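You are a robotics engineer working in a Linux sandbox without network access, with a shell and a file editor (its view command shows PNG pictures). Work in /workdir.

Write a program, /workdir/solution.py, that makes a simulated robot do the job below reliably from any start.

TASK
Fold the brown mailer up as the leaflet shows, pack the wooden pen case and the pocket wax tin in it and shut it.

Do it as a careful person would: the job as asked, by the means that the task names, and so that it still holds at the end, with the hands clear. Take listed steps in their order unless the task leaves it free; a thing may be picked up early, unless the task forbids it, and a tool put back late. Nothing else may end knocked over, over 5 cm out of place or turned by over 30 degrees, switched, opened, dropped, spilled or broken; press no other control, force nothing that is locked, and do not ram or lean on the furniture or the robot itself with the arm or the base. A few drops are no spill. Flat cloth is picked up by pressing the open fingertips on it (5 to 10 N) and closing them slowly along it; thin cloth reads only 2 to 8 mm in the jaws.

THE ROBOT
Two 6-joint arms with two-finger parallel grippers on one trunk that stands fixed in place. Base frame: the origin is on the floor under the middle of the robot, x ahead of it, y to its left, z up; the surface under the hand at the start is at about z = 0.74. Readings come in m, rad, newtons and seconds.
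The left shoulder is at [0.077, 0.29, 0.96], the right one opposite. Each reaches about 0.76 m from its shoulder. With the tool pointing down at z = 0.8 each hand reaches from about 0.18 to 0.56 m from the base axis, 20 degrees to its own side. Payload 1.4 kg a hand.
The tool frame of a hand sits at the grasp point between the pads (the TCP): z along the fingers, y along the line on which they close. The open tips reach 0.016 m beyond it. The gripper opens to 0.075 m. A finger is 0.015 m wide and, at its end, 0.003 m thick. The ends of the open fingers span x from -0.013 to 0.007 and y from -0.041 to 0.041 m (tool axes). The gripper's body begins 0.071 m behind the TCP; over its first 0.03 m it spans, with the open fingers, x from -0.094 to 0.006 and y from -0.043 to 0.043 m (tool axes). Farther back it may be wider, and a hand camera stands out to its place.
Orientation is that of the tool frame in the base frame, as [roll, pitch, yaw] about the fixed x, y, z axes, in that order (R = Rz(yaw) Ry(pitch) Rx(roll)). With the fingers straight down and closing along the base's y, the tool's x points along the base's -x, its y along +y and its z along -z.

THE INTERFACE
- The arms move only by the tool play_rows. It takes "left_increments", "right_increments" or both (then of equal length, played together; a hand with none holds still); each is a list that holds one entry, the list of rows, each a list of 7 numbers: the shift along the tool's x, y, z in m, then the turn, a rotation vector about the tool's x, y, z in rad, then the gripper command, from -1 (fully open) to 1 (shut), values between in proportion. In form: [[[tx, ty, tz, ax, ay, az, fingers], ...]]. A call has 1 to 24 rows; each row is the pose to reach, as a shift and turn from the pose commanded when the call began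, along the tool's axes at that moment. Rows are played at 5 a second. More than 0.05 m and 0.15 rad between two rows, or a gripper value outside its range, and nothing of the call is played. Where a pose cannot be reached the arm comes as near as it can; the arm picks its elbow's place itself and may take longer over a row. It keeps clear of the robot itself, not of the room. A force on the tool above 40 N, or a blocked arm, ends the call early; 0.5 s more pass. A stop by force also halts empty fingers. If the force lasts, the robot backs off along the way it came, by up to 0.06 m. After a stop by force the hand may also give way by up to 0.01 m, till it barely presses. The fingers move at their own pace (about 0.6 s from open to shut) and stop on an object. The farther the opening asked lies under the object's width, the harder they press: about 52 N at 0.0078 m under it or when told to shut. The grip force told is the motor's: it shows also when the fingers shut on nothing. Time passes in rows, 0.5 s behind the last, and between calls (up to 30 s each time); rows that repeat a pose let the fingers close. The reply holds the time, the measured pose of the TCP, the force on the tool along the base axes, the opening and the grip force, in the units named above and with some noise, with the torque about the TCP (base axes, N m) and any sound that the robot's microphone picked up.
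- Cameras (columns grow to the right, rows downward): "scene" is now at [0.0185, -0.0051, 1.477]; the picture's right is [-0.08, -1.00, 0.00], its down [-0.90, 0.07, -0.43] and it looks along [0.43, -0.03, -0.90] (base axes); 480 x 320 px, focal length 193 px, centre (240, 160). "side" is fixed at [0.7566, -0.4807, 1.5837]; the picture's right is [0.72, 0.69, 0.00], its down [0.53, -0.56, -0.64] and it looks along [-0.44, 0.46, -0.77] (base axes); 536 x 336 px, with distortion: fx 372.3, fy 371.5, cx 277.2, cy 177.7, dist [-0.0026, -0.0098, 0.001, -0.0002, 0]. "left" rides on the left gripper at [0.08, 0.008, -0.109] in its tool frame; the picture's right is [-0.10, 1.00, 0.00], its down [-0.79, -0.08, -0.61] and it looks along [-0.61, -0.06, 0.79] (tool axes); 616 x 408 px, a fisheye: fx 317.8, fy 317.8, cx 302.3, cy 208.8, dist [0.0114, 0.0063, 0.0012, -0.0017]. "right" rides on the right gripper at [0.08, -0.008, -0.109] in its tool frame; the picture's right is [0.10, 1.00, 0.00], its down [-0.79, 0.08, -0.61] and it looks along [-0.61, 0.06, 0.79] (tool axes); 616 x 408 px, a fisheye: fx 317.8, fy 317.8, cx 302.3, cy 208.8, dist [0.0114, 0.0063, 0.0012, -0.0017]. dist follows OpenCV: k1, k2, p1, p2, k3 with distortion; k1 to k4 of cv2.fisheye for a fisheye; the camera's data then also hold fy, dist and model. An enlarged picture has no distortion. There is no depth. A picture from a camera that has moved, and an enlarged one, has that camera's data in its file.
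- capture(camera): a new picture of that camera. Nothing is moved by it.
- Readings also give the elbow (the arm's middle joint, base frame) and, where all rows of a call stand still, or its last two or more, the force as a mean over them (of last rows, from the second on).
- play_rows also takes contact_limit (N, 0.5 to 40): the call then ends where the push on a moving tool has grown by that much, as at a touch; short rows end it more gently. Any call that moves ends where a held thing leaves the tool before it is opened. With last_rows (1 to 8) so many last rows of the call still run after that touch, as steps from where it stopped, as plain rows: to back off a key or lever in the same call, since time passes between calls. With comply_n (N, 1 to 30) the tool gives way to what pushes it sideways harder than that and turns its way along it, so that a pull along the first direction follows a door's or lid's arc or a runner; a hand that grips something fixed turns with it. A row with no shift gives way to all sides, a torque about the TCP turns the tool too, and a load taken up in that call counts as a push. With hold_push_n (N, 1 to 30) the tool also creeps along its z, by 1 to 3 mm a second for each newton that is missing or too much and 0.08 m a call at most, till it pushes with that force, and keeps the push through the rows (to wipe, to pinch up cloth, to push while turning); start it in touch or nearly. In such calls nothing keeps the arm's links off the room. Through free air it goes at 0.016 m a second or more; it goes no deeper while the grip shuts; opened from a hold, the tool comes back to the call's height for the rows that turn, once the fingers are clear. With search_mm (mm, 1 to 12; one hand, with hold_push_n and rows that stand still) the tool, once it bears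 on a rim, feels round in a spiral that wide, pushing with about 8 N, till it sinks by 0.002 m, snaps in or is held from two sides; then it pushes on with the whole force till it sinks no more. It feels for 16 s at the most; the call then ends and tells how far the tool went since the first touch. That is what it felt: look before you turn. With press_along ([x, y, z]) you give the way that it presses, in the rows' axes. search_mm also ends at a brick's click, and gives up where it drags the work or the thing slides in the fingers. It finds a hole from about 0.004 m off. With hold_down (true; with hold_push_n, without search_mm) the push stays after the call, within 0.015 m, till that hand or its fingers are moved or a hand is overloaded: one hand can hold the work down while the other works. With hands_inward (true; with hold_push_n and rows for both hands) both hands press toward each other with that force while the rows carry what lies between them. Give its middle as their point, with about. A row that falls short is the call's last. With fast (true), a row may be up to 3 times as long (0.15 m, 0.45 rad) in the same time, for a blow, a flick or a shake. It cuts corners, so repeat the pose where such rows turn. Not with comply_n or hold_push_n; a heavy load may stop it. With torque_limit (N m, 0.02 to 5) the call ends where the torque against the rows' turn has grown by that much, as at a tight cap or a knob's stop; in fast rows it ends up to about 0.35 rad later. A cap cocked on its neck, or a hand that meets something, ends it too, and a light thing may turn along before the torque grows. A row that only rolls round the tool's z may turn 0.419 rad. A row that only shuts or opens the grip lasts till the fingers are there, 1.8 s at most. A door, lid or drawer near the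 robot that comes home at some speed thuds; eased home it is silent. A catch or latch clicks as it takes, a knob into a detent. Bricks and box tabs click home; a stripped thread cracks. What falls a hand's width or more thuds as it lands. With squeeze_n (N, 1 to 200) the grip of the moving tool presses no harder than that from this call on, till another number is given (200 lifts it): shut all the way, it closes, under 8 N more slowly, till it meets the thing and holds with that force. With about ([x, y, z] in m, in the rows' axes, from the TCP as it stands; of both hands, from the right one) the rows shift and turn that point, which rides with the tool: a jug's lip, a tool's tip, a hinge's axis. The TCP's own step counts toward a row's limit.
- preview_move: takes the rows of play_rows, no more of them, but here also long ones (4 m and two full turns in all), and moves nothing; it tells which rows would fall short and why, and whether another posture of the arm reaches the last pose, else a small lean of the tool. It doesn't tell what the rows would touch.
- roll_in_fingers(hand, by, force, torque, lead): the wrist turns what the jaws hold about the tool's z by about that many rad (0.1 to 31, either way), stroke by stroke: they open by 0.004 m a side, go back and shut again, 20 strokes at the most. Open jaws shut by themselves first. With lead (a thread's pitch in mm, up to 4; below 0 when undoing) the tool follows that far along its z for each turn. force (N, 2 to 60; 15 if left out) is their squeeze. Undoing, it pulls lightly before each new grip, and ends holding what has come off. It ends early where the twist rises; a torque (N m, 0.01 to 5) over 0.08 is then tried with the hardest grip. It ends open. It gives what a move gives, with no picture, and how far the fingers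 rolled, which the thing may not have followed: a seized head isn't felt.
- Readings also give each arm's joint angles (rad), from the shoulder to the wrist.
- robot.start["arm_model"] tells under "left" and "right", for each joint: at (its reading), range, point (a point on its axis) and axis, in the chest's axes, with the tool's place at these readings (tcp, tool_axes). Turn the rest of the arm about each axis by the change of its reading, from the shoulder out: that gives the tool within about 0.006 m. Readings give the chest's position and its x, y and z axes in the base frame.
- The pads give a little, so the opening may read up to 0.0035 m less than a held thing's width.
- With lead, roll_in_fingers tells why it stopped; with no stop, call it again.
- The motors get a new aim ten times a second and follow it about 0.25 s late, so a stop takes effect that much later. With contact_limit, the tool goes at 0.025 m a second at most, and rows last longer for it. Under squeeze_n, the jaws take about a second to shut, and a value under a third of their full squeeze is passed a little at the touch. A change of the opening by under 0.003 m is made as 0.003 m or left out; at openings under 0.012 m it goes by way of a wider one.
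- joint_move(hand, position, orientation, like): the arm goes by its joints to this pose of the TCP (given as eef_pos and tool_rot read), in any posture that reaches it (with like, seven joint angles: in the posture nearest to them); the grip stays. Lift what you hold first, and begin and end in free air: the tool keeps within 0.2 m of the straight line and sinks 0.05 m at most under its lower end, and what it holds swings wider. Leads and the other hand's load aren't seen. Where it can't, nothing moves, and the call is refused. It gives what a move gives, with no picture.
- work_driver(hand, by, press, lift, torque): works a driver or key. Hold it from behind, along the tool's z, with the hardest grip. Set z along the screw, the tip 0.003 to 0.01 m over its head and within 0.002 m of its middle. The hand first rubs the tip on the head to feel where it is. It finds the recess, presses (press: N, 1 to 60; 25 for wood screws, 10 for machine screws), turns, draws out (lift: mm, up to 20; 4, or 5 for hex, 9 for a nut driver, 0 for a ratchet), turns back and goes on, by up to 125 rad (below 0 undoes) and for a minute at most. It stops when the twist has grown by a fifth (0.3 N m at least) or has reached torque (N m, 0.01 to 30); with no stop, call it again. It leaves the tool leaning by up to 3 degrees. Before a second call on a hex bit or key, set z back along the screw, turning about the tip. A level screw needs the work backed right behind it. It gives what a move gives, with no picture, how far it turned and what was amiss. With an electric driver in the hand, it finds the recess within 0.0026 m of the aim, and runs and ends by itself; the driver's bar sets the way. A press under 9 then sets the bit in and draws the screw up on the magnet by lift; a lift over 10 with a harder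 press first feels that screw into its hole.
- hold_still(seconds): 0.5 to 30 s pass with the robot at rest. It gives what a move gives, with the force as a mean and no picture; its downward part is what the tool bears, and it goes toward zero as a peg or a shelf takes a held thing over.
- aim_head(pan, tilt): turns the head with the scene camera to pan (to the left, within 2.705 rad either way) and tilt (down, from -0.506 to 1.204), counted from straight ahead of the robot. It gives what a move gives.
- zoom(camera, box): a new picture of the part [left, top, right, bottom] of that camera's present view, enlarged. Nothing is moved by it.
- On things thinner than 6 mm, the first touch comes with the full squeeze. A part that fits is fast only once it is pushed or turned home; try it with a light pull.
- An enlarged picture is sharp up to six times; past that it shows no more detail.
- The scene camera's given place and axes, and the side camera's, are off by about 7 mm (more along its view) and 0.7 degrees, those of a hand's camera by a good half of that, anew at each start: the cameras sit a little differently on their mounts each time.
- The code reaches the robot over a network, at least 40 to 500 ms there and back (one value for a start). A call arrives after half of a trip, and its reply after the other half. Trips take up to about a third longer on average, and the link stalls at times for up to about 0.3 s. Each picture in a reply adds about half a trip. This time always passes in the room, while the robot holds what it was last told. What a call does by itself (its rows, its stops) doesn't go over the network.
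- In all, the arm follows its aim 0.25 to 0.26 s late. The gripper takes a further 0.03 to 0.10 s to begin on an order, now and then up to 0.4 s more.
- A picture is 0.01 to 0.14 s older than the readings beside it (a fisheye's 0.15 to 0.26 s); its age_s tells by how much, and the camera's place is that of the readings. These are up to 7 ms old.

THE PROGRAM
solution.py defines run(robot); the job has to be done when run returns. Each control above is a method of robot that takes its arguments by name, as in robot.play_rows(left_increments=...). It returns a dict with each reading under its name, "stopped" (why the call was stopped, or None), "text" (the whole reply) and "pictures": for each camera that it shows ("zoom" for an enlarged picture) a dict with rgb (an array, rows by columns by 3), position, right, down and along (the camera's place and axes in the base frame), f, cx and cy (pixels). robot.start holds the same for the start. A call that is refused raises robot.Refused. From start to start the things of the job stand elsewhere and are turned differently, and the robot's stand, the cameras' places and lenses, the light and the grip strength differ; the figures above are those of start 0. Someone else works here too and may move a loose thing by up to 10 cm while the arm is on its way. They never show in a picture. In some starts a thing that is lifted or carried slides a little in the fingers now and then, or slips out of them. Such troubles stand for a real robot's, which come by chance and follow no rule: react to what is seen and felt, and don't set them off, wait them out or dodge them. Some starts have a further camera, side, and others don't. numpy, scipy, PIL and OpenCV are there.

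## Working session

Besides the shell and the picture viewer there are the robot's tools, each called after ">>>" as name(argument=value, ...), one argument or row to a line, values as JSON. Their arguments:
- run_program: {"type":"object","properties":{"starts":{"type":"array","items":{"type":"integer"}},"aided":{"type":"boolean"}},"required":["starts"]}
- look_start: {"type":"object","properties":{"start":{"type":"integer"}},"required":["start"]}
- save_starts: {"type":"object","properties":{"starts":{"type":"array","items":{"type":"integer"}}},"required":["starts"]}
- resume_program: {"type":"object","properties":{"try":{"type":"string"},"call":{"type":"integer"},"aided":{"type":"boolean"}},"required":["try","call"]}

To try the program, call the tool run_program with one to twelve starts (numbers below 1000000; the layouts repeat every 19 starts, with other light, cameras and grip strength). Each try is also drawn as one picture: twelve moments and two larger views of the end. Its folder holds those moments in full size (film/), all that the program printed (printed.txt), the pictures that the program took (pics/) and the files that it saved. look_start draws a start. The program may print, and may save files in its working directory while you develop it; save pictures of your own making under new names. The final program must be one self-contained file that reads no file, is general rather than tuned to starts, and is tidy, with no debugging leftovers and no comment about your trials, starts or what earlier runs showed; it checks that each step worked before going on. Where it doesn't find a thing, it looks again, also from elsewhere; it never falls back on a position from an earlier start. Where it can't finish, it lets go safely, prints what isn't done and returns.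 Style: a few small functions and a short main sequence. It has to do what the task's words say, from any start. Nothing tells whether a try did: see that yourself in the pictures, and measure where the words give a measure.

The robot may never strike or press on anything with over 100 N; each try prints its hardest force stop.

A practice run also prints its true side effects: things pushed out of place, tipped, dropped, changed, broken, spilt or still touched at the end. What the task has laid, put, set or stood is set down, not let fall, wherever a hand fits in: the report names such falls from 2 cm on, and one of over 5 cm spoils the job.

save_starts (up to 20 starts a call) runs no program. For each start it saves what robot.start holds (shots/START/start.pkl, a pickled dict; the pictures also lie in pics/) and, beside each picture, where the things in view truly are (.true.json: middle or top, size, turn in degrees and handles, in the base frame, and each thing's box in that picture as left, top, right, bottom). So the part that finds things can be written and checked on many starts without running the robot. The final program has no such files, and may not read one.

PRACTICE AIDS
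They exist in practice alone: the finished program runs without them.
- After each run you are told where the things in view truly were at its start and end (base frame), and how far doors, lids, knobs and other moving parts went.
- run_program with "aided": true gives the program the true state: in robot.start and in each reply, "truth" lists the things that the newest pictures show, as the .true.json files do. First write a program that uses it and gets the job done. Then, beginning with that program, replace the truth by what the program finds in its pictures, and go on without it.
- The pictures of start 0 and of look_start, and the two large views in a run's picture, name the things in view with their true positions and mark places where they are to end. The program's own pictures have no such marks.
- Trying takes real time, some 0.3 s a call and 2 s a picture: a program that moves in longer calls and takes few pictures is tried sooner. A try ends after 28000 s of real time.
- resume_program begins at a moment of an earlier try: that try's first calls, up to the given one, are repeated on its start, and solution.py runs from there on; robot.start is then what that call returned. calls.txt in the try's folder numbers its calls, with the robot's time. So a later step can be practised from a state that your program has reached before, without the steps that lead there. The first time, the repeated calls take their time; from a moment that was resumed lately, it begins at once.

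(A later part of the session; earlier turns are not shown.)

View /workdir/my/a.png

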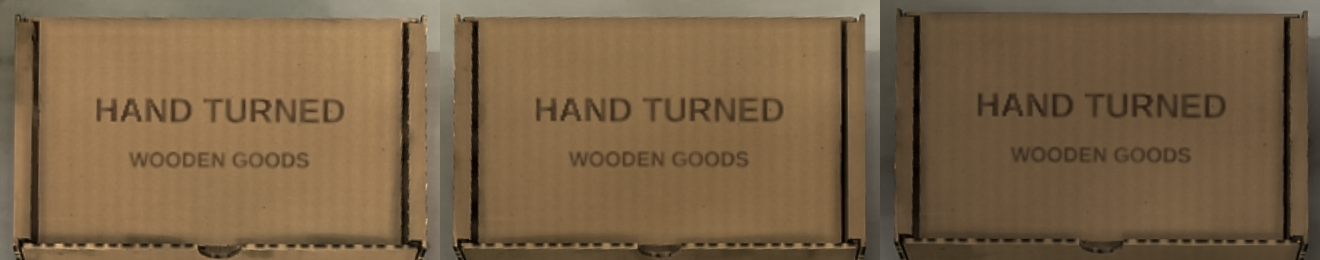

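```bash
cd /workdir && ls && wc -l src/*.py && cat mk.sh res.sh extra.txt && cat src/aid.py src/main.py
```

```text
__pycache__
chk.py
dev.py
extra.txt
fake.py
last.sh
looks.py
mk.sh
mont.py
my
old
pics
pics.sh
res.sh
runs
seg.sh
shots
solution.py
src
start0
sub.py
sum.sh
t1.py
t2.py
t3.py
t4.py
t5.py
t6.py
t7.py
ti.py
ti0.py
tt.py
   59 src/aid.py
   50 src/box.py
   50 src/calib.py
   28 src/cam.py
  118 src/dbg.py
   21 src/e10.py
   36 src/e11.py
   18 src/e12.py
   20 src/e13.py
   18 src/e14.py
   31 src/e5.py
   21 src/e6.py
   13 src/e7.py
   28 src/e8.py
   23 src/e9.py
   95 src/flat.py
  433 src/fold.py
   78 src/geo.py
   36 src/go.py
   30 src/items.py
   57 src/kin.py
  124 src/lid.py
   95 src/main.py
  105 src/pack.py
    3 src/res.py
  152 src/rig.py
  129 src/track.py
 1871 total
#!/bin/bash
cd /workdir/src; out=/workdir/solution.py; : > $out
for f in geo kin cam box flat rig calib fold $(cat ../extra.txt 2>/dev/null) "$@"; do cat $f.py >> $out; printf '\n\n' >> $out; done
python3 -m py_compile $out
#!/bin/bash
# res.sh 060_start2 87 ['stop step'] [extra files]: build a solution that resumes there
cd /workdir; printf "STOP_AT = ('$3',)\ndef run(robot):\n    guarded(load(robot, '$1', $2), main)\n" > src/res.py; ./mk.sh dbg ${AID:-aid} go $4 res
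pack lid main
FULL = {'pen case': 'wooden pen case', 'tin': 'pocket wax tin'}


def true_item(rig, name):
    t = rig.things[FULL[name]]
    return rig.box0 @ inv(rig.truth0) @ pose([t['centre'][0] * 1000, t['centre'][1] * 1000, t['centre'][2] * 1000 - 9], rot('z', t['yaw']))


def zoom_on(rig, P, arm=None, rim=12):
    view, T = (arm.view, arm.now() @ arm.eye @ arm.mount) if arm else (rig.scene, rig.scene.T)
    uv, size = view.pixels(P, T), np.array(view.rgb.shape[1::-1])
    lo, hi = uv.min(0) - rim, uv.max(0) + rim
    half = size / 2 * np.clip(max((hi - lo) / size), 1 / 6, 0.98)
    middle = np.clip((lo + hi) / 2, half, size - half)
    return rig.call('zoom', camera=arm.name if arm else 'scene', box=[int(v) for v in (*(middle - half), *(middle + half))])


def look(rig):
    if rig.wanted: rig.call('capture', camera='scene')
    P = np.vstack([apply(rig.box @ folded(n, rig.angles), np.c_[p[3], np.zeros(len(p[3]))]) for n, p in PANELS.items()])
    for arm in (None, *rig.arms): zoom_on(rig, P, arm)
    say(rig.n, 'LOOK', state(rig))
    rig.box = truth_box(rig); rig.angles.update(rig.tr)
    if rig.wanted:
        rig.items[rig.wanted] = true_item(rig, rig.wanted)
        say(rig.wanted, fmt(rig.items[rig.wanted][:3, 3]), 'in box', fmt((inv(rig.box) @ rig.items[rig.wanted])[:3, 3]), '%.0f' % heading(inv(rig.box) @ rig.items[rig.wanted]))


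def look_closely(rig, arm, name, item):
    rig.call('capture', camera=arm.name)
    T = min(turnings(name, true_item(rig, name)), key=lambda T: gap(T, item)[1])
    if name == 'tin': T = pose(T[:3, 3], item[:3, :3])
    if gap(T, item)[0] > 4: say('MOVED', gap(T, item))
    return T


def look_in_hand(rig, arm, name):
    rig.call('capture', camera=arm.name)
    say('in hand', fmt(apply(inv(arm.now() @ inv(grasp(name))), true_item(rig, name)[:3, 3])), 'tilt', rig.things[FULL[name]]['tilt'])
    return grasp(name)


def start_up(rig):
    for arm in rig.arms:
        rig.go(arm, parked(arm), pace=42)
        rig.jump(arm, parked(arm))
    rig.call('aim_head', pan=0, tilt=1.1)
    rig.scene = View(rig.call('capture', camera='scene')['pictures']['scene'])
    rig.box, score = find_blank(rig.scene)
    zoom_on(rig, apply(rig.box, RIM))
    surveys = []
    for arm in rig.arms:
        surveys.append(survey(rig, arm))
        park(rig, arm)
    calibrate(rig, surveys)
    for arm in rig.arms: rig.jump(arm, parked(arm))
    rig.box0, rig.truth0 = rig.box, truth_pose(rig)
    for arm in rig.arms: say(arm.zero * 1000, arm.mount[:3, 3], len(surveys[0][0]), len(surveys[1][0]))
    say('frame', (rig.box0 - rig.truth0)[:2, 3], heading(inv(rig.truth0) @ rig.box0))
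# ---------------------------------------------------------------- the job

class Unfinished(Exception):
    """A step still fails after several attempts."""


def attempt(rig, what, act, *arguments):
    stage(rig, what)
    try:
        act(rig, *arguments)
        park(rig)
        for arm in rig.arms:
            rig.jump(arm, parked(arm))
    except (Trouble, rig.robot.Refused) as trouble:
        say('TROUBLE', trouble)
        recover(rig)
    look(rig)


def bring(rig):
    """Slides the mailer to the place where it is worked on, if it isn't there."""
    for _ in range(8):
        distance, angle = gap(rig.box, rig.box if rig.goal is None else rig.goal)
        if distance < 16 + 12 * bool(rig.latched) and angle < 6 + 3 * bool(rig.latched) or rig.angles['lid'] > 10:
            return
        attempt(rig, 'moving', carry if rig.angles['front'] > 40 else drag)
    raise Unfinished('moving the mailer into reach')


def until(rig, what, done, act, *arguments, tries=4):
    """Repeats a step, with a new look after each attempt, till it is seen to be done."""
    for _ in range(tries):
        if done():
            return
        bring(rig)
        attempt(rig, what, act, *arguments)
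    if not done():
        raise Unfinished(what)


def raise_walls(rig):
    """Turns the blank's lid toward one hand, where both long walls are in reach, and raises them."""
    angles = rig.angles
    back = rig.left if abs(heading(rig.box)) < 90 else rig.right
    front = rig.other(back)
    if once(rig, 'R'):
        x = apply(rig.box, RIM)[:, 0]
        rig.goal = pose([np.clip(x.max() - 240, 345, 395), -70 * back.side, TABLE], rot('z', 90 - 90 * back.side))
        rig.free = np.clip(x.min() + 10, 265, 290), min(x.max() - 60, 500)
    rig.loose |= {'tuck', 'front'}
    until(rig, 'lifting the tuck', lambda: angles['tuck'] > 8, pry, back, 'tuck', 10, 287, tries=5)
    until(rig, 'lifting the front wall', lambda: angles['front'] > 9, pry, front, 'front', 30, -119, tries=5)
    rig.loose |= {'left front ear', 'right front ear'}
    until(rig, 'the front wall', lambda: angles['front'] > 72, raise_front, front)
    rig.loose |= {'back', 'lid', 'left back ear', 'right back ear'}
    until(rig, 'the back wall', lambda: angles['back'] > 72, raise_back, back)


def fold_sides(rig):
    angles = rig.angles
    if once(rig, 'S'): rig.goal = pose([388, 0, TABLE], rot('z', -90))
    for arm in rig.arms:
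        ears = [f'{arm.name} {wall} ear' for wall in ('front', 'back')]
        until(rig, f'the {arm.name} ears', lambda: min(angles[ear] for ear in ears) > 76, turn_ears, arm)
    for arm in rig.arms:
        outer = arm.name + ' outer'
        rig.loose |= {outer, arm.name + ' top', arm.name + ' inner'}
        until(rig, f'the {arm.name} side wall', lambda: arm.name in rig.latched and angles[outer] > 80, finish_side, arm, tries=9)
        rig.loose -= {name for name in PANELS if name.startswith(arm.name) and 'wing' not in name} | {'front', 'back'}


def close(rig):
    angles = rig.angles
    rig.loose |= {'left wing', 'right wing'}
    until(rig, 'the tuck', lambda: angles['tuck'] > 45, crease_tuck, rig.left)
    for arm in rig.arms:
        until(rig, f'the {arm.name} wing', lambda: angles[arm.name + ' wing'] > 87, crease_wing, arm)
    until(rig, 'shutting the lid', lambda: angles['lid'] > 86, shut_lid, rig.right, tries=2)


def job(rig):
    for name in WIDTH:
        rig.wanted = name
        look(rig)
        until(rig, f'setting the {name} aside', lambda: not in_the_way(rig, name), set_aside, name)
    rig.wanted = None
    raise_walls(rig)
    fold_sides(rig)
    for name in WIDTH:
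        rig.wanted = name
        look(rig)
        until(rig, f'packing the {name}', lambda: packed(rig, name), pack, name)
        until(rig, 'making room for the tin', lambda: in_box(rig, 'pen case')[1] > 26, push_back, rig.right)
    rig.wanted = None
    close(rig)
```

```bash
cd /workdir && cat src/geo.py src/cam.py src/box.py src/track.py src/items.py
```

```text
"""Folds the mailer in the leaflet's order, packs the pen case and the tin, and shuts the lid.

Lengths are in mm and angles in degrees (joint angles in rad). The mailer's frame lies on the table under the middle
of its floor: X runs along the box to the right, Y from the front wall toward the lid, Z up.
"""
import re
from contextlib import suppress
from functools import lru_cache

import cv2
import numpy as np
from scipy.optimize import least_squares
from scipy.spatial.transform import Rotation


# ---------------------------------------------------------------- geometry

UP = np.array([0, 0, 1.0])


def unit(v):
    return np.asarray(v, float) / np.linalg.norm(v)


def rot(axis, deg):
    axis = np.eye(3)['xyz'.index(axis)] if isinstance(axis, str) else unit(axis)
    return cv2.Rodrigues(np.radians(deg) * axis)[0]


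def rotvec(R):
    return Rotation.from_matrix(R).as_rotvec()


def pose(p=(0, 0, 0), R=np.eye(3)):
    T = np.eye(4)
    T[:3, :3], T[:3, 3] = R, p
    return T


def inv(T):
    return pose(-T[:3, :3].T @ T[:3, 3], T[:3, :3].T)


def apply(T, P):
    return np.asarray(P, float) @ T[:3, :3].T + T[:3, 3]


def about(point, axis, deg):
    R = rot(axis, deg)
    return pose(point - R @ point, R)


def nudge(x):
    return pose(x[:3], cv2.Rodrigues(np.radians(x[3:6]))[0])


def slide(x):
    return pose([x[0], x[1], 0], rot('z', x[2]))


def heading(T):
    return np.degrees(np.arctan2(T[1, 0], T[0, 0]))


def gap(A, B):
    return np.linalg.norm(B[:3, 3] - A[:3, 3]), np.degrees(np.linalg.norm(rotvec(A[:3, :3].T @ B[:3, :3])))


def between(A, B, u):
    turn = cv2.Rodrigues(u * rotvec(A[:3, :3].T @ B[:3, :3]))[0]
    return pose(A[:3, 3] + u * (B[:3, 3] - A[:3, 3]), A[:3, :3] @ turn)


def steps(A, B, mm, deg):
    """Poses from A (left out) to B that lie no farther apart than this."""
    d, a = gap(A, B)
    n = int(max(d / mm, a / deg)) + 1
    return [between(A, B, (k + 1) / n) for k in range(n)]
# ---------------------------------------------------------------- pictures

class View:
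    """One picture with its camera: T is the camera's pose (x right, y down, z along)."""

    def __init__(self, pic):
        self.rgb = np.asarray(pic['rgb'], np.float32)
        axes = Rotation.from_matrix(np.array([pic['right'], pic['down'], pic['along']]).T).as_matrix()
        self.T = pose(np.array(pic['position']) * 1000, axes)
        self.f = np.array([pic['f'], pic.get('fy', pic['f'])])
        self.c = np.array([pic['cx'], pic['cy']]) - 0.5
        self.k = np.array(pic['dist']) if pic.get('model') == 'fisheye' else None

    def pixels(self, P, T=None):
        q = apply(inv(self.T if T is None else T), P)
        if self.k is None:
            return self.c + self.f * q[..., :2] / np.maximum(q[..., 2:], 1)
        r = np.linalg.norm(q[..., :2], axis=-1, keepdims=True) + 1e-9
        a = np.arctan2(r, q[..., 2:])
        return self.c + self.f * q[..., :2] / r * a * np.polyval([*self.k[::-1], 1], a * a)

    def inside(self, uv, rim=2):
        h, w = self.rgb.shape[:2]
        return (uv[..., 0] > rim) & (uv[..., 0] < w - 1 - rim) & (uv[..., 1] > rim) & (uv[..., 1] < h - 1 - rim)

    def sample(self, uv):
        uv = uv.astype(np.float32)
        return cv2.remap(self.rgb, uv[..., 0], uv[..., 1], cv2.INTER_LINEAR, borderMode=cv2.BORDER_REPLICATE)
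# ---------------------------------------------------------------- the mailer

TABLE = 740
# Right half of the flat blank's outline.
HALF = np.array([(0, -108.5), (5, -110), (9, -114), (10.5, -119), (98.5, -119), (98.5, -117.3), (126.5, -115.4),
                 (151.6, -101), (151.5, -64), (148.5, -60.5), (151, -59), (163, -59), (163, -55), (228.6, -52),
                 (228.6, 52), (163, 55), (163, 59), (151, 59), (148.5, 60.5), (151.5, 64), (151.5, 101), (126.5, 115.3),
                 (98.5, 117.3), (98.5, 120), (91, 120), (91, 122), (97, 123), (108, 128), (119.8, 138.2),
                 (130.7, 153.2), (142, 169.3), (142, 207), (91, 224.6), (91, 232), (85.3, 232), (85.3, 267),
                 (83.8, 274.5), (79.5, 281), (73, 285.5), (65.3, 287), (0, 287)])
OUTLINE = np.r_[HALF, HALF[-2:0:-1] * [-1, 1]]


def both_halves(half):
    return half + [(-x, y) for x, y in half[::-1]]


def make_panels():
    """Each panel's parent, a point on its crease, the crease's axis and its convex outline in the flat blank."""
    ear = [(97.3, 60.5), (148.5, 60.5), (151.5, 64), (151.5, 101), (126.5, 115.3), (97.3, 117.3)]
    panels = {'floor': (None, 0, 0, both_halves([(100.7, -57.5), (100.7, 57.5)])),
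              'front': ('floor', (0, -57.5), (-1, 0), both_halves([(98.5, -119), (98.5, -57.5)])),
              'back': ('floor', (0, 57.5), (1, 0), both_halves([(98.5, 57.5), (98.5, 119)])),
              'lid': ('back', (0, 118.6), (1, 0), both_halves([(91, 118.6), (91, 231)])),
              'tuck': ('lid', (0, 230), (1, 0), both_halves([(85.3, 230), (85.3, 267), (83.8, 274.5), (79.5, 281),
                                                             (73, 285.5), (65.3, 287)]))}
    for end, u in (('left', -1), ('right', 1)):
        for name, parent, shape in (
                ('front ear', 'front', [(x, -y) for x, y in ear]), ('back ear', 'back', ear),
                ('outer', 'floor', [(100.7, -59), (162.5, -59), (162.5, 59), (100.7, 59)]),
                ('top', end + ' outer', [(161.8, -55), (168.8, -55), (168.8, 55), (161.8, 55)]),
                ('inner', end + ' top', [(168.8, -55), (228.6, -52), (228.6, 52), (168.8, 55)]),
                ('wing', 'lid', [(89.5, 122), (97, 123), (108, 128), (119.8, 138.2), (142, 169.3), (142, 207),
                                 (89.5, 225)])):
            panels[f'{end} {name}'] = parent, (u * shape[0][0], 0), (0, -u), [(u * x, y) for x, y in shape]
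    return panels


PANELS = make_panels()


@lru_cache(4096)
def hinge(name, angle):
    return about(np.array([*PANELS[name][1], 1.5]), [*PANELS[name][2], 0], angle)


def folded(name, angles):
    """Where the creases' angles put this panel: from the flat blank's coordinates to the mailer's frame."""
    parent = PANELS[name][0]
    return folded(parent, angles) @ hinge(name, angles.get(name, 0)) if parent else np.eye(4)
# ---------------------------------------------------------------- seeing how the mailer stands and is folded

def slab(name):
    """A panel's corners on both faces, and the ends and outward normals of its cut edges."""
    corners = np.array(PANELS[name][3], float)
    creases = [(point, axis) for other, (parent, point, axis, _) in PANELS.items() if parent and name in (other, parent)]
    ends, normals = [], []
    for edge in np.stack([corners, np.roll(corners, -1, 0)], 1):
        if all(abs((edge - point) @ axis[::-1]).max() > 2 for point, axis in creases):
            n = np.cross(unit([*(edge[1] - edge[0]), 0]), UP)
            ends += [[*p, 1.5] for p in edge]
            normals.append(n * np.sign(n[:2] @ (edge[0] - corners.mean(0))))
    if name == 'lid':
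        ends, normals = [(u * x, y, 0) for x, y in PRINT for u in (-1, 1)], [-UP] * len(PRINT)
    return np.array([(*p, z) for p in corners for z in (0, 3)] + ends), np.reshape(normals, (-1, 3))


PRINT = [(55, 165), (55, 172), (40, 188), (40, 192)]  # half length and Y of the lines of print on the lid's outside
SLABS = {name: slab(name) for name in PANELS}
LIMITS = {'front': (0, 110), 'back': (0, 110), 'lid': (-50, 94), 'tuck': (0, 125), 'ear': (-40, 130),
          'wing': (-20, 130), 'outer': (0, 91), 'inner': (0, 110), 'top': (0, 110)}


def placed(box, angles):
    """Each panel's frame and points in the room."""
    frames = {}
    for name, (parent, *_) in PANELS.items():
        frames[name] = frames[parent] @ hinge(name, angles[name]) if parent else box
    return frames, {name: apply(T, SLABS[name][0]) for name, T in frames.items()}


def corners(box, angles):
    return np.vstack([P[:len(PANELS[name][3])] for name, P in placed(box, angles)[1].items()])


def sketch(view, box, angles):
    """The mailer as the camera would see it: 1 on card, and more on cut edges, the more they face the camera."""
    image = np.zeros(view.rgb.shape[:2], np.uint8)
    frames, points = placed(box, angles)
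    for name in sorted(PANELS, key=lambda name: points[name][:len(PANELS[name][3]), 2].mean()):
        n = 2 * len(PANELS[name][3])
        uv = np.round(view.pixels(points[name]) * 16).astype(np.int32)
        cv2.fillConvexPoly(image, cv2.convexHull(uv[:n]), 1, shift=4)
        facing = SLABS[name][1] @ frames[name][:3, :3].T @ unit(view.T[:3, 3] - points[name][0])
        for a, b, share in zip(uv[n::2].tolist(), uv[n + 1::2].tolist(), facing):
            if share > 0.1:
                cv2.line(image, a, b, int(100 * min(share, 0.7)), shift=4)
    return image


def brownness(view):
    """From 1 for card to -1 for the table; the robot's dark platform speaks for neither."""
    c = np.log(cv2.GaussianBlur(view.rgb, (0, 0), 0.6) + 20)
    warm, light = c[..., 0] - c[..., 2], view.rgb.mean(2)
    bright = np.percentile(light, 70)
    brown = np.clip((warm - np.percentile(warm[light > 0.7 * bright], 30) - 0.15) / 0.1, -1, 1)
    low = np.arange(len(light))[:, None] > view.pixels([175, 0, 890])[1]
    return np.float32(np.where(low & (brown < 0) & (light < 0.55 * bright), 0, brown))


def brown_besides(view, box):
    """Marks what else is brown behind the flat blank, such as the leaflet's drawings."""
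    blank = cv2.dilate(sketch(view, box, dict.fromkeys(PANELS, 0)), np.ones((9, 9)))
    brown = cv2.dilate(np.uint8((brownness(view) > -0.3) & (blank == 0)), np.ones((2, 2)))
    brown[int(view.pixels([570, 0, TABLE])[1]):] = 0
    return view, np.float32(brown)


def evidence(view, backdrop):
    """For each pixel, how much it speaks for the mailer, and for a cut edge amid card."""
    card, (first, brown) = brownness(view), backdrop
    scale = view.f / first.f
    brown = cv2.warpAffine(brown, np.c_[np.diag(scale), view.c - scale * first.c], card.shape[::-1])
    grey = np.log(view.rgb.mean(2) + 15)
    busy = cv2.GaussianBlur(abs(grey - cv2.medianBlur(grey, 5)), (0, 0), 1.1)
    amid = cv2.erode(np.uint8(cv2.blur(card, (3, 3)) > 0.2), np.ones((5, 5)))
    return np.minimum(card, 1 - brown), np.float32(amid * (np.tanh((busy - np.median(busy)) / 0.12) - 0.25) / 14)


def search_place(view, card, box, angles):
    """The pose, however far from this one, in which the mailer's outline covers most card."""
    small = cv2.copyMakeBorder(cv2.pyrDown(card), 60, 60, 60, 60, cv2.BORDER_CONSTANT)
    u, v = np.meshgrid(*[np.arange(-120, 121, 2)] * 2)
    best = (-np.inf,)
    for turn in range(-40, 41, 4):
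        shape = cv2.pyrDown(np.float32(sketch(view, box @ slide([0, 0, turn]), angles) > 0))
        score = cv2.matchTemplate(small, shape, cv2.TM_CCORR) - np.hypot(u, v) / 2 - abs(turn)
        best = max(best, (score.max(), turn, u.flat[score.argmax()], v.flat[score.argmax()]))
    uv = view.pixels(apply(box, [[0, 0, 0], [1, 0, 0], [0, 1, 0]]))
    return box @ slide([*np.linalg.solve((uv[1:] - uv[0]).T, best[2:]), best[1]])


def fit_mailer(view, card, cut, box, angles, loose):
    """Searches from this pose and these angles for those that explain the picture best; gives a score with them. Each
    quantity is varied in turn, both alone and with the others making up for it."""
    def state(x):
        return box @ slide(x[:3] * [1, 1, 0.4]), {**angles, **dict(zip(loose, x[3:]))}

    def rated(x):
        image = sketch(view, *state(x))
        return np.vdot(np.float32(image > 0), card) + np.vdot(np.float32(image), cut) - abs(x - start)[3:].clip(0, 15).sum(), x

    def scan(way, amounts):
        tried = np.unique(np.clip(best[1] + np.outer(amounts, way), low, high), axis=0)
        return max([best, *map(rated, tried)], key=lambda entry: entry[0])

    low, high = np.transpose([(-200, 200)] * 3 + [LIMITS[name.split()[-1]] for name in loose])
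    start = np.clip([0.0, 0, 0] + [angles[name] for name in loose], low, high)
    best, alone = rated(start), np.eye(len(start))
    for step in (2, 1.5, 1, 0.5, 0.5):
        J = np.array([(view.pixels(corners(*state(best[1] + way))) - view.pixels(corners(*state(best[1])))).ravel() for way in alone])
        together = np.linalg.inv(J @ J.T + 0.3 * alone)
        for k, way in enumerate([*alone, *together / together.diagonal()[:, None]]):
            best = scan(way, np.arange(-160, 161, 4) if step > 1 and 3 <= k < len(start) else step * np.array([-9, -6, -3, 3, 6, 9]))
            best = scan(way, step * np.array([-2, -1, 1, 2]))
    return best[0], *state(best[1])


def track(view, backdrop, box, guesses, loose):
    """The mailer's pose and angles in a head picture, and how well its outline is borne out (1 at best)."""
    card, cut = evidence(view, backdrop)
    starts = [(box, angles) for angles in guesses]
    starts += [(far, angles) for angles in guesses for far in [search_place(view, card, box, angles)]
               if gap(far, box)[0] > 6 or gap(far, box)[1] > 3]
    fits = [fit_mailer(view, card, cut, *start, sorted(loose, key=list(PANELS).index)) for start in starts]
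    _, box, angles = max(fits, key=lambda fit: fit[0] + 40 * (fit is fits[0]))
    shape = np.uint8(sketch(view, box, angles) > 0)
    inner, outer = (shape != change(shape, np.ones((11, 11))) for change in (cv2.erode, cv2.dilate))
    return box, angles, (card[inner].sum() - card[outer].sum()) / (abs(card[inner | outer]).sum() + 1)
# ---------------------------------------------------------------- seeing the pen case and the tin
# An item's frame lies under its middle; the pen case's X runs along it.

TOP = 18
TOPS = {'pen case': np.array([(75, -18), (75, 18), (-75, 18), (-75, -18)]),
        'tin': 23.5 * np.array([(np.cos(a), np.sin(a)) for a in np.arange(12) * np.pi / 6])}
TINTS = {'pen case': [0, 2, -1], 'tin': [-2, 2, 0]}  # pale wood, green label


def match_item(view, name, frame, reach, cell, turns):
    """The pose near this frame at which the item's top stands out best all round its rim, and how well (1 at best)."""
    rim, out = along_outline(TOPS[name], 2)
    r = int(np.linalg.norm(rim[:, :2], axis=1).max() / cell) + 2
    X, Y = np.meshgrid(*[cell * np.arange(-n - r, n + r + 1) for n in np.int32(np.divide(reach, cell))])
    uv = view.pixels(apply(frame, np.dstack([X, Y, np.full(X.shape, TOP)])))
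    tint = cv2.GaussianBlur(np.log(view.sample(uv) + 20) @ np.float32(TINTS[name]), (0, 0), 1.0)
    slope = np.dstack([cv2.Sobel(tint, -1, 1, 0), cv2.Sobel(tint, -1, 0, 1)]) / 8
    slope *= np.float32(view.inside(uv)[..., None] / np.hypot(np.linalg.norm(slope, axis=2, keepdims=True), 0.02))
    best = (-1, 0, 0, 0)
    for turn in turns if name == 'pen case' else [0]:
        shape, (u, v, _) = np.zeros((2 * r + 1, 2 * r + 1, 2), np.float32), np.int32(np.round(rim @ rot('z', turn).T / cell)).T + r
        np.add.at(shape, (v, u), -(out @ rot('z', turn).T)[:, :2] / len(rim))
        _, score, _, (u, v) = cv2.minMaxLoc(cv2.matchTemplate(slope, shape, cv2.TM_CCORR))
        best = max(best, (score, X[v + r, u + r], Y[v + r, u + r], turn))
    return frame @ slide(best[1:]), best[0]


def find_item(view, name, frame, reach, turn=90):
    rough = match_item(view, name, frame, reach, 3, np.arange(-turn, turn + 1, 3))[0]
    return match_item(view, name, rough, (6, 6), 1, np.arange(-3, 3.1, 0.5))
```

```bash
cd /workdir && cat src/kin.py src/flat.py src/rig.py src/calib.py
```

```text
# ---------------------------------------------------------------- the arms
# Hand poses are those of the fingertips: the tool frame, moved forward to the fingers' end.

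SIDE = {'left': 1, 'right': -1}
TIP = pose([0, 0, 16])
Q_LOW = np.array([-2.583, -1.535, 0.035, -1.535, 0.035, -2.059])
Q_HIGH = np.array([3.019, 2.059, 3.054, 1.535, 3.106, 2.059])
FRICTION = np.array([7, 23, 16, 22, 22, 26]) / 1000
SAG = np.array([0, 3, 4, 0, 0, 0]) / 1000
LEANS = [(np.cos(a), np.sin(a), 0) for a in np.arange(8) * np.pi / 4] + [(0, 0, 1), (0, 0, -1)]
STIFFNESS = np.array([80, 80, 80, 40, 10, 10]) * 1000


def joints(side, T):
    """Joint angles (elbow up) for the hand pose T; a pose beyond reach gives a stretched elbow."""
    R = T[:3, :3]
    w = T[:3, 3] - R @ [44, 0, 182.3] - [60, 300 * side, 960]
    swing = np.arctan2(w[1], w[0])
    back = rot('z', -np.degrees(swing))
    z = back @ R[:, 2]
    pitch, yaw = (np.arctan2(-z[2], z[0]) + np.pi / 2) % (2 * np.pi) - np.pi / 2, np.arcsin(np.clip(z[1], -1, 1))
    r, h = np.hypot(w[0], w[1]) - 20 - 74 * np.cos(pitch), w[2] + 74 * np.sin(pitch)
    a, b = 264, np.hypot(245, 60)
    d = np.clip(np.hypot(r, h), a - b + 0.01, a + b - 0.01)
    upper = np.arctan2(h, r) + np.arccos((a * a + d * d - b * b) / (2 * a * d))
    fore = upper - np.pi + np.arccos((a * a + b * b - d * d) / (2 * a * b)) - np.arctan2(60, 245)
    y = (back.T @ rot('y', np.degrees(pitch)) @ rot('z', np.degrees(yaw))).T @ R[:, 1]
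    return np.array([-side * swing, np.pi / 2 - upper, upper - fore, pitch + fore, np.pi / 2 + side * yaw,
                     -side * np.arctan2(y[2], y[1])])


def margin(side, T):
    """How far (rad) the pose stays from the joint limits and from the stretched elbow."""
    q = joints(side, T)
    short = gap(forward(side, q)[0], T)[0] if q[2] < 0.3 else 0
    return min((q - Q_LOW).min(), (Q_HIGH - q).min(), q[2] - 0.55 - short / 100)


def reachable(side, T):
    """The pose T, leaned about the fingertips just so far that the arm reaches it with some room."""
    for _ in range(30):
        if margin(side, T) > 0.1:
            break
        T = max((T @ nudge([0, 0, 0, *turn]) for turn in LEANS), key=lambda T: margin(side, T))
    return T


def forward(side, q):
    """Hand pose and its 6 x 6 Jacobian at these joint angles."""
    points = np.array([[60, 0, 0], [80, 0, 0], [80, 0, 264], [325, 0, 324], [399, 0, 324], [434, 0, 324]])
    axes = np.array([[0, 0, -side], [0, 1, 0], [0, 1, 0], [0, 1, 0], [0, 0, side], [-side, 0, 0]])
    T, lines = pose([0, 300 * side, 960]), []
    for p, a, turn in zip(points, axes, np.degrees(q) - [0, 0, 90, 0, 90, 0]):
        lines.append((apply(T, p), T[:3, :3] @ a))
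        T = T @ about(p, a, turn)
    T = T @ pose([581.3, 0, 280], rot('y', 90))
    return T, np.array([[*np.cross(a, T[:3, 3] - p), *a] for p, a in lines]).T
# ---------------------------------------------------------------- finding the flat blank

def along_outline(poly, step=4):
    """Points along a closed polygon and its outward normals there."""
    P, N = [], []
    for a, b in zip(poly, np.roll(poly, -1, 0)):
        length = np.linalg.norm(b - a)
        for u in np.arange(3, length - 2, step) if length > 7 else []:
            P.append([*(a + u * (b - a) / length), 2.8])
            N.append([(b - a)[1] / length, (a - b)[0] / length, 0])
    return np.array(P), np.array(N)


RIM, RIM_OUT = along_outline(OUTLINE)


def rim_edges(view, T, reach):
    """Where brown card meets grey table near each point of the outline, seen from the camera pose T."""
    uv = view.pixels(RIM, T)
    t = view.pixels(RIM + np.cross(RIM_OUT, [0, 0, 1]), T) - uv
    t /= np.linalg.norm(t, axis=1, keepdims=True) + 1e-9
    n = t[:, ::-1] * [1, -1]
    n *= np.sign(((view.pixels(RIM + RIM_OUT, T) - uv) * n).sum(1))[:, None]
    s = np.arange(-reach - 4, reach + 8.1, 0.5)
    c = sum(view.sample(uv[:, None] + s[None, :, None] * n[:, None] + k * t[:, None]) for k in (-1, 0, 1)) / 3
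    warm = c[..., 0] - c[..., 2]
    drop = (warm[:, 6:-18] - warm[:, 10:-14]) * (c[:, 24:, 2] > 1.15 * c[:, :-24, 2])
    k, i = np.clip(drop.argmax(1), 1, drop.shape[1] - 2), np.arange(len(uv))
    a, b, c = drop[i, k - 1], drop[i, k], drop[i, k + 1]
    shift = s[8:-16][k] + 0.5 * np.clip((a - c) / (2 * (a - 2 * b + c) - 1e-6), -1, 1)
    return uv + shift[:, None] * n, n, view.inside(uv, 4) & (b > 8)


def fit_rim(view, T, reaches, free=nudge, size=6):
    """Camera pose in the flat blank's frame, its information matrix and the number of edge points that agree."""
    for reach in reaches:
        e, n, ok = rim_edges(view, T, reach)
        if ok.sum() < 20:
            return T, np.eye(size), 0
        step = (lambda x: T @ free(x)) if size == 6 else (lambda x: free(x) @ T)
        r = least_squares(lambda x: ((view.pixels(RIM[ok], step(x)) - e[ok]) * n[ok]).sum(1), np.zeros(size),
                          loss='cauchy', f_scale=max(reach / 6, 0.5), x_scale='jac', max_nfev=25)
        T = step(r.x)
    return T, r.jac.T @ r.jac, int((abs(r.fun) < 1).sum())


def top_view(view, z, cell, x=(50, 850), y=(-650, 650)):
    """The picture laid on a level plane (rows along x, columns along y), the grid, and which cells it shows."""
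    X, Y = np.meshgrid(np.arange(*x, cell), np.arange(*y, cell), indexing='ij')
    P = np.stack([X, Y, np.full(X.shape, z)], -1)
    uv, eye = view.pixels(P), view.T[:3, 3]
    clear = eye[0] + (X - eye[0]) * (eye[2] - 890) / (eye[2] - z) > 165
    return view.sample(uv), P, view.inside(uv) & (clear | (eye[2] < 1300))


def table_tint(rgb, P, seen):
    """Log colour ratios (red to blue, green to blue) of the grey table."""
    c = np.log(rgb[seen & (abs(P[..., 0] - 420) < 200) & (abs(P[..., 1]) < 420)] + 4)
    c = c[c[:, 2] > np.percentile(c[:, 2], 45)]
    return np.median(c[:, :2] - c[:, 2:], 0)


def find_blank(view):
    """Pose of the flat blank in a head picture and how well its shape matches (0 to 1)."""
    cell = 5
    rgb, P, seen = top_view(view, TABLE + 3, cell)
    c = np.log(rgb + 4)
    brown = np.clip((c[..., 0] - c[..., 2] - table_tint(rgb, P, seen)[0] - 0.27) / 0.12, -1, 1) * seen
    brown = cv2.copyMakeBorder(brown.astype(np.float32), 64, 64, 64, 64, cv2.BORDER_CONSTANT)
    best = (-1,)
    for deg in range(0, 360, 3):
        shape = np.zeros((129, 129), np.uint8)
        cv2.fillPoly(shape, [np.round((OUTLINE @ rot('z', deg)[:2, :2].T / cell + 64)[:, ::-1] * 8).astype(np.int32)], 1, shift=3)
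        ring = cv2.dilate(shape, np.ones((11, 11), np.uint8)) - shape
        score = cv2.matchTemplate(brown, (shape / shape.sum() - ring / ring.sum()).astype(np.float32) / 2, cv2.TM_CCORR)
        i = np.unravel_index(score.argmax(), score.shape)
        best = max(best, (score[i], deg, i))
    M = pose([*P[best[2]][:2], TABLE], rot('z', best[1]))
    T = fit_rim(view, inv(M) @ view.T, (8, 4, 3), slide, 3)[0]
    return view.T @ inv(T), float(best[0])


def tip_pixel(grey, guess):
    """The end of the dark finger that stands up into the picture near this pixel."""
    u0, v0 = np.round(guess).astype(int) - 24
    crop = cv2.resize(cv2.GaussianBlur(grey[v0:v0 + 60, u0:u0 + 48], (0, 0), 0.6), None, fx=4, fy=4, interpolation=cv2.INTER_CUBIC)
    labels = cv2.connectedComponents((crop < (np.percentile(crop[-40:], 10) + np.median(crop[:100])) / 2).astype(np.uint8))[1]
    ys, xs = np.nonzero(labels == np.bincount(labels[-20:].ravel(), minlength=2)[1:].argmax() + 1)
    if len(ys) < 50:
        return guess
    top = np.sort(ys)[12]
    return np.array([u0 + (xs[ys < top + 20].mean() + 0.5) / 4 - 0.5, v0 + (top + 0.5) / 4 - 0.5])


TIPS = np.array([[5.5, -39.2, -0.5], [5.5, 39.2, -0.5]])
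# ---------------------------------------------------------------- moving the arms

class Trouble(Exception):
    """A step did not go as it should."""


class Arm:
    """One arm: where it is meant to be (aim), and the command that gets a soft arm with friction there."""

    def __init__(self, name, reply):
        self.name, self.side, self.u = name, SIDE[name], -SIDE[name]
        self.zero, self.mount, self.width = np.zeros(6), np.eye(4), 75
        self.note(reply)
        self.restart()

    def restart(self):
        self.lead, self.trim = np.zeros((2, 6))
        self.force, self.point = np.zeros((2, 3))
        self.sent, self.aim, self.q = self.read @ inv(TIP), self.now(), self.joints_now()

    def note(self, reply):
        R = Rotation.from_euler('xyz', reply[self.name + '_tool_rot']).as_matrix()
        self.read = pose(np.array(reply[self.name + '_eef_pos']) * 1000, R) @ TIP
        self.opening, self.felt = reply[self.name + '_width'] * 1000, reply[self.name + '_wrist_force']

    def joints_now(self):
        return joints(self.side, self.read) + self.zero

    def now(self):
        return forward(self.side, self.joints_now())[0]

    def command(self, T, force=None, width=None):
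        """The row (pose, width) that takes the hand to T, pushing with its force and leaning into each joint's
        friction."""
        self.force = self.force if force is None else force
        self.width = self.width if width is None else width
        T = reachable(self.side, T)
        q = joints(self.side, T)
        q += forward(self.side, q)[1].T @ np.r_[self.force, np.cross(T[:3, :3] @ self.point, self.force)] / STIFFNESS
        lead = np.clip(self.lead + (q - self.q) / 0.002, -1, 1)
        self.trim *= np.clip(1 - abs(lead - self.lead) / 2, 0, 1) * np.exp(-abs(q - self.q) / 0.5)
        self.aim, self.q, self.lead = T, q, lead
        q = np.clip(q - self.zero + lead * FRICTION - SAG + self.trim, Q_LOW + 0.01, Q_HIGH - 0.01)
        return forward(self.side, q)[0] @ inv(TIP), self.width

    def line(self, *goals, pace=35):
        """Poses from the present aim through the goals, a row apart, slowing down at the end."""
        *path, A, B = [self.aim] + [T for A, B in zip([self.aim, *goals], goals) for T in steps(A, B, pace, min(pace / 2.2, 7.5))]
        return [*path, A][1:] + [between(A, B, u) for u in ((0.55, 0.85, 1) if gap(A, B)[0] > 14 else (1,))]

    def rows_for(self, A, B):
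        """How many rows a step between two commands takes: no joint races, and the hand sinks slowly near the table."""
        swing = abs(joints(self.side, A @ TIP) - joints(self.side, B @ TIP)).max() / 0.15
        fall = (A - B)[2, 3] / max((B[2, 3] - TABLE - 16) / 3.5, 9)
        return max(len(steps(A, B, 49, 8.5)), int(max(swing, fall)) + 1)

    def miss(self):
        """How far the worse fingertip is from its aim."""
        tips = [[0, 20, 0], [0, -20, 0], [0, 0, -30]]
        return np.linalg.norm(apply(self.now(), tips) - apply(self.aim, tips), axis=1).max()

    def correct(self):
        error = joints(self.side, self.aim) - self.joints_now()
        off = abs(error) > [0.002, 0.002, 0.002, 0.003, 0.004, 0.008]
        short = off & (error * self.lead > 0)
        self.trim = np.where(short, self.trim + error, np.where(off, 0, self.trim)).clip(-0.09, 0.09)
        self.lead = np.where(off, np.sign(error), self.lead)


class Rig:
    """The robot, with what is known of the mailer: its pose (box) and the angles of its creases."""

    def __init__(self, robot):
        self.robot = robot
        self.left, self.right = self.arms = [Arm(name, robot.start) for name in SIDE]
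        self.box, self.angles, self.items = np.eye(4), dict.fromkeys(PANELS, 0.0), {}
        self.head, self.clicks, self.wanted, self.goal = np.eye(4), 0, None, None
        self.loose, self.latched = set(), set()

    def call(self, control, **arguments):
        reply = getattr(self.robot, control)(**arguments)
        for arm in self.arms:
            if arm.name + '_eef_pos' in reply:
                arm.note(reply)
        self.clicks += str(reply.get('heard')).count('click')
        return reply

    def other(self, arm):
        return self.left if arm is self.right else self.right

    def play(self, paths, **options):
        """Plays one path for each arm, together. A path's entries are poses, or (pose, force, width)."""
        n = max(map(len, paths.values()))
        rows = [[arm.command(*e) if isinstance(e, tuple) else arm.command(e) for e in (path + path[-1:] * n)[:n]]
                for arm, path in paths.items()]
        self.send(list(paths), list(zip(*rows)), options)

    def send(self, arms, goals, options):
        """Sends goals, each a (pose, width) for every arm, in rows and calls of a size that the robot takes."""
        rows = [[(arm.sent, arm.width) for arm in arms]]
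        for goal in goals:
            pairs = [(A, B, width) for (A, _), (B, width) in zip(rows[-1], goal)]
            n = max(arm.rows_for(A, B) for arm, (A, B, _) in zip(arms, pairs))
            rows += [[(between(A, B, (k + 1) / n), width) for A, B, width in pairs] for k in range(n)]
        for i in range(1, len(rows), 24):
            increments = {}
            for arm, part in zip(arms, zip(*rows[i:i + 24])):
                moves = [(inv(arm.sent) @ T, 1 - width / 37.5) for T, width in part]
                increments[arm.name + '_increments'] = [
                    [np.r_[T[:3, 3] / 1000, rotvec(T[:3, :3]), grip].tolist() for T, grip in moves]]
                arm.sent = part[-1][0]
            reply = self.call('play_rows', **increments, **options)
            if 'left the tool' in str(reply['stopped']):
                idle = [(arm, arm.sent) for arm in self.arms if arm not in arms]
                for arm in self.arms:
                    arm.sent = arm.read @ inv(TIP)
                for arm, T in idle:
                    self.send([arm], [[(T, arm.width)]], {})
                return self.send(arms, rows[i + int(re.search(r'row (\d+)', reply['stopped'])[1]) - 1:], options)
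            short = np.array(re.findall(r'short by ([\d.]+) m and ([\d.]+) rad', reply['text']), float).reshape(-1, 2)
            if reply['stopped'] or (short > [0.008, 0.09]).any():
                for arm in self.arms if reply['stopped'] else arms:
                    arm.restart()
                raise Trouble(reply['stopped'] or 'a pose was out of reach')

    def jump(self, arm, T):
        """Goes to T by the joints, after which the robot's command is known exactly."""
        goal = arm.command(T, np.zeros(3))[0]
        self.call('joint_move', hand=arm.name, position=(goal[:3, 3] / 1000).tolist(),
                  orientation=Rotation.from_matrix(goal[:3, :3]).as_euler('xyz').tolist())
        arm.sent = goal

    def go(self, arm, *goals, pace=35, width=None, **options):
        arm.width = arm.width if width is None else width
        self.play({arm: arm.line(*goals, pace=pace)}, **options)

    def settle(self, arm, within=1.5, tries=3):
        for _ in range(tries):
            if arm.miss() > within:
                arm.correct()
                self.play({arm: [arm.aim] * 2})

    def grip(self, arm, width, force=200):
        self.go(arm, arm.aim, width=width, squeeze_n=force)

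    def press(self, arm, newtons, point=(0, 0, 0)):
        arm.force, arm.point = np.array([0, 0, -newtons], float), np.array(point, float)
        self.play({arm: [arm.aim] * 2})

    def at(self, p, R, tip=(0, 0, 0)):
        """The hand pose with this point of the hand at p; p and R are in the mailer's frame."""
        return self.box @ pose(p, R) @ pose(-np.array(tip))
# ---------------------------------------------------------------- learning where the hands truly are

DOWN = np.diag([-1.0, 1.0, -1.0])


def survey_poses(side, centre):
    x, y = np.clip(centre[0], 330, 400), side * np.clip(side * centre[1], -40, 120)
    table = [(0, 50, 900, 0, 0, 0), (0, 140, 840, -90, 0, 0), (0, 40, 830, -90, -40, 0), (30, 20, 830, -30, -15, -25),
             (-20, 80, 830, 0, -45, 0), (-10, 100, 840, 45, 0, 0), (-20, 120, 840, -45, 20, 0), (-30, 20, 830, -60, 0, 15)]
    return [pose([x + dx, y + side * dy, z], rot('y', pitch) @ rot('x', side * roll) @ rot('z', side * yaw) @ DOWN) @ TIP
            for dx, dy, z, yaw, roll, pitch in table]


def survey(rig, arm):
    """Pictures of the flat blank from several postures: what the joints read and where the camera truly was."""
    shots, tips, drift = [], [], np.eye(4)
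    for T in survey_poses(arm.side, rig.box[:3, 3]):
        if margin(arm.side, T) < 0.08:
            continue
        rig.go(arm, T, T, pace=42)
        view = View(rig.call('capture', camera=arm.name)['pictures'][arm.name])
        camera, information, count = fit_rim(view, inv(rig.box) @ drift @ view.T, (40, 25, 12, 6, 3, 3))
        tips.append([tip_pixel(view.rgb.mean(2), p) for p in view.pixels(apply(arm.read, TIPS))])
        if count > 70:
            drift = rig.box @ camera @ inv(view.T)
            shots.append((joints(arm.side, arm.read), camera, np.linalg.inv(information)))
    arm.view, arm.eye = view, inv(arm.read) @ view.T
    return shots, np.median(tips, 0)


def calibrate(rig, surveys):
    """Finds the joints' zero errors, the cameras' mounts and the blank's pose that explain both surveys."""
    def residuals(x):
        box, out = rig.box @ slide(x[:3]), []
        for arm, (shots, tips), p in zip(rig.arms, surveys, x[3:].reshape(2, 12)):
            mount = arm.eye @ nudge(p[6:])
            for q, camera, spread in shots:
                E = inv(box @ camera) @ forward(arm.side, q + np.radians(p[:6]))[0] @ mount
                root = np.linalg.cholesky(spread + np.diag([1] * 3 + [0.3] * 3) ** 2)
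                out += list(np.linalg.solve(root, np.r_[E[:3, 3], np.degrees(rotvec(E[:3, :3]))]))
            out += list((arm.view.pixels(TIPS, mount) - tips).ravel() / 0.5)
            out += list(p / np.repeat([1.5, 4, 0.8], [6, 3, 3]))
        return np.array(out)

    x = least_squares(residuals, np.zeros(27), loss='soft_l1', f_scale=2).x
    rig.box = rig.box @ slide(x[:3])
    for arm, p in zip(rig.arms, x[3:].reshape(2, 12)):
        arm.zero, arm.mount = np.radians(p[:6]), nudge(p[6:])
        arm.q = arm.q + arm.zero
        arm.aim = forward(arm.side, arm.q)[0]
```

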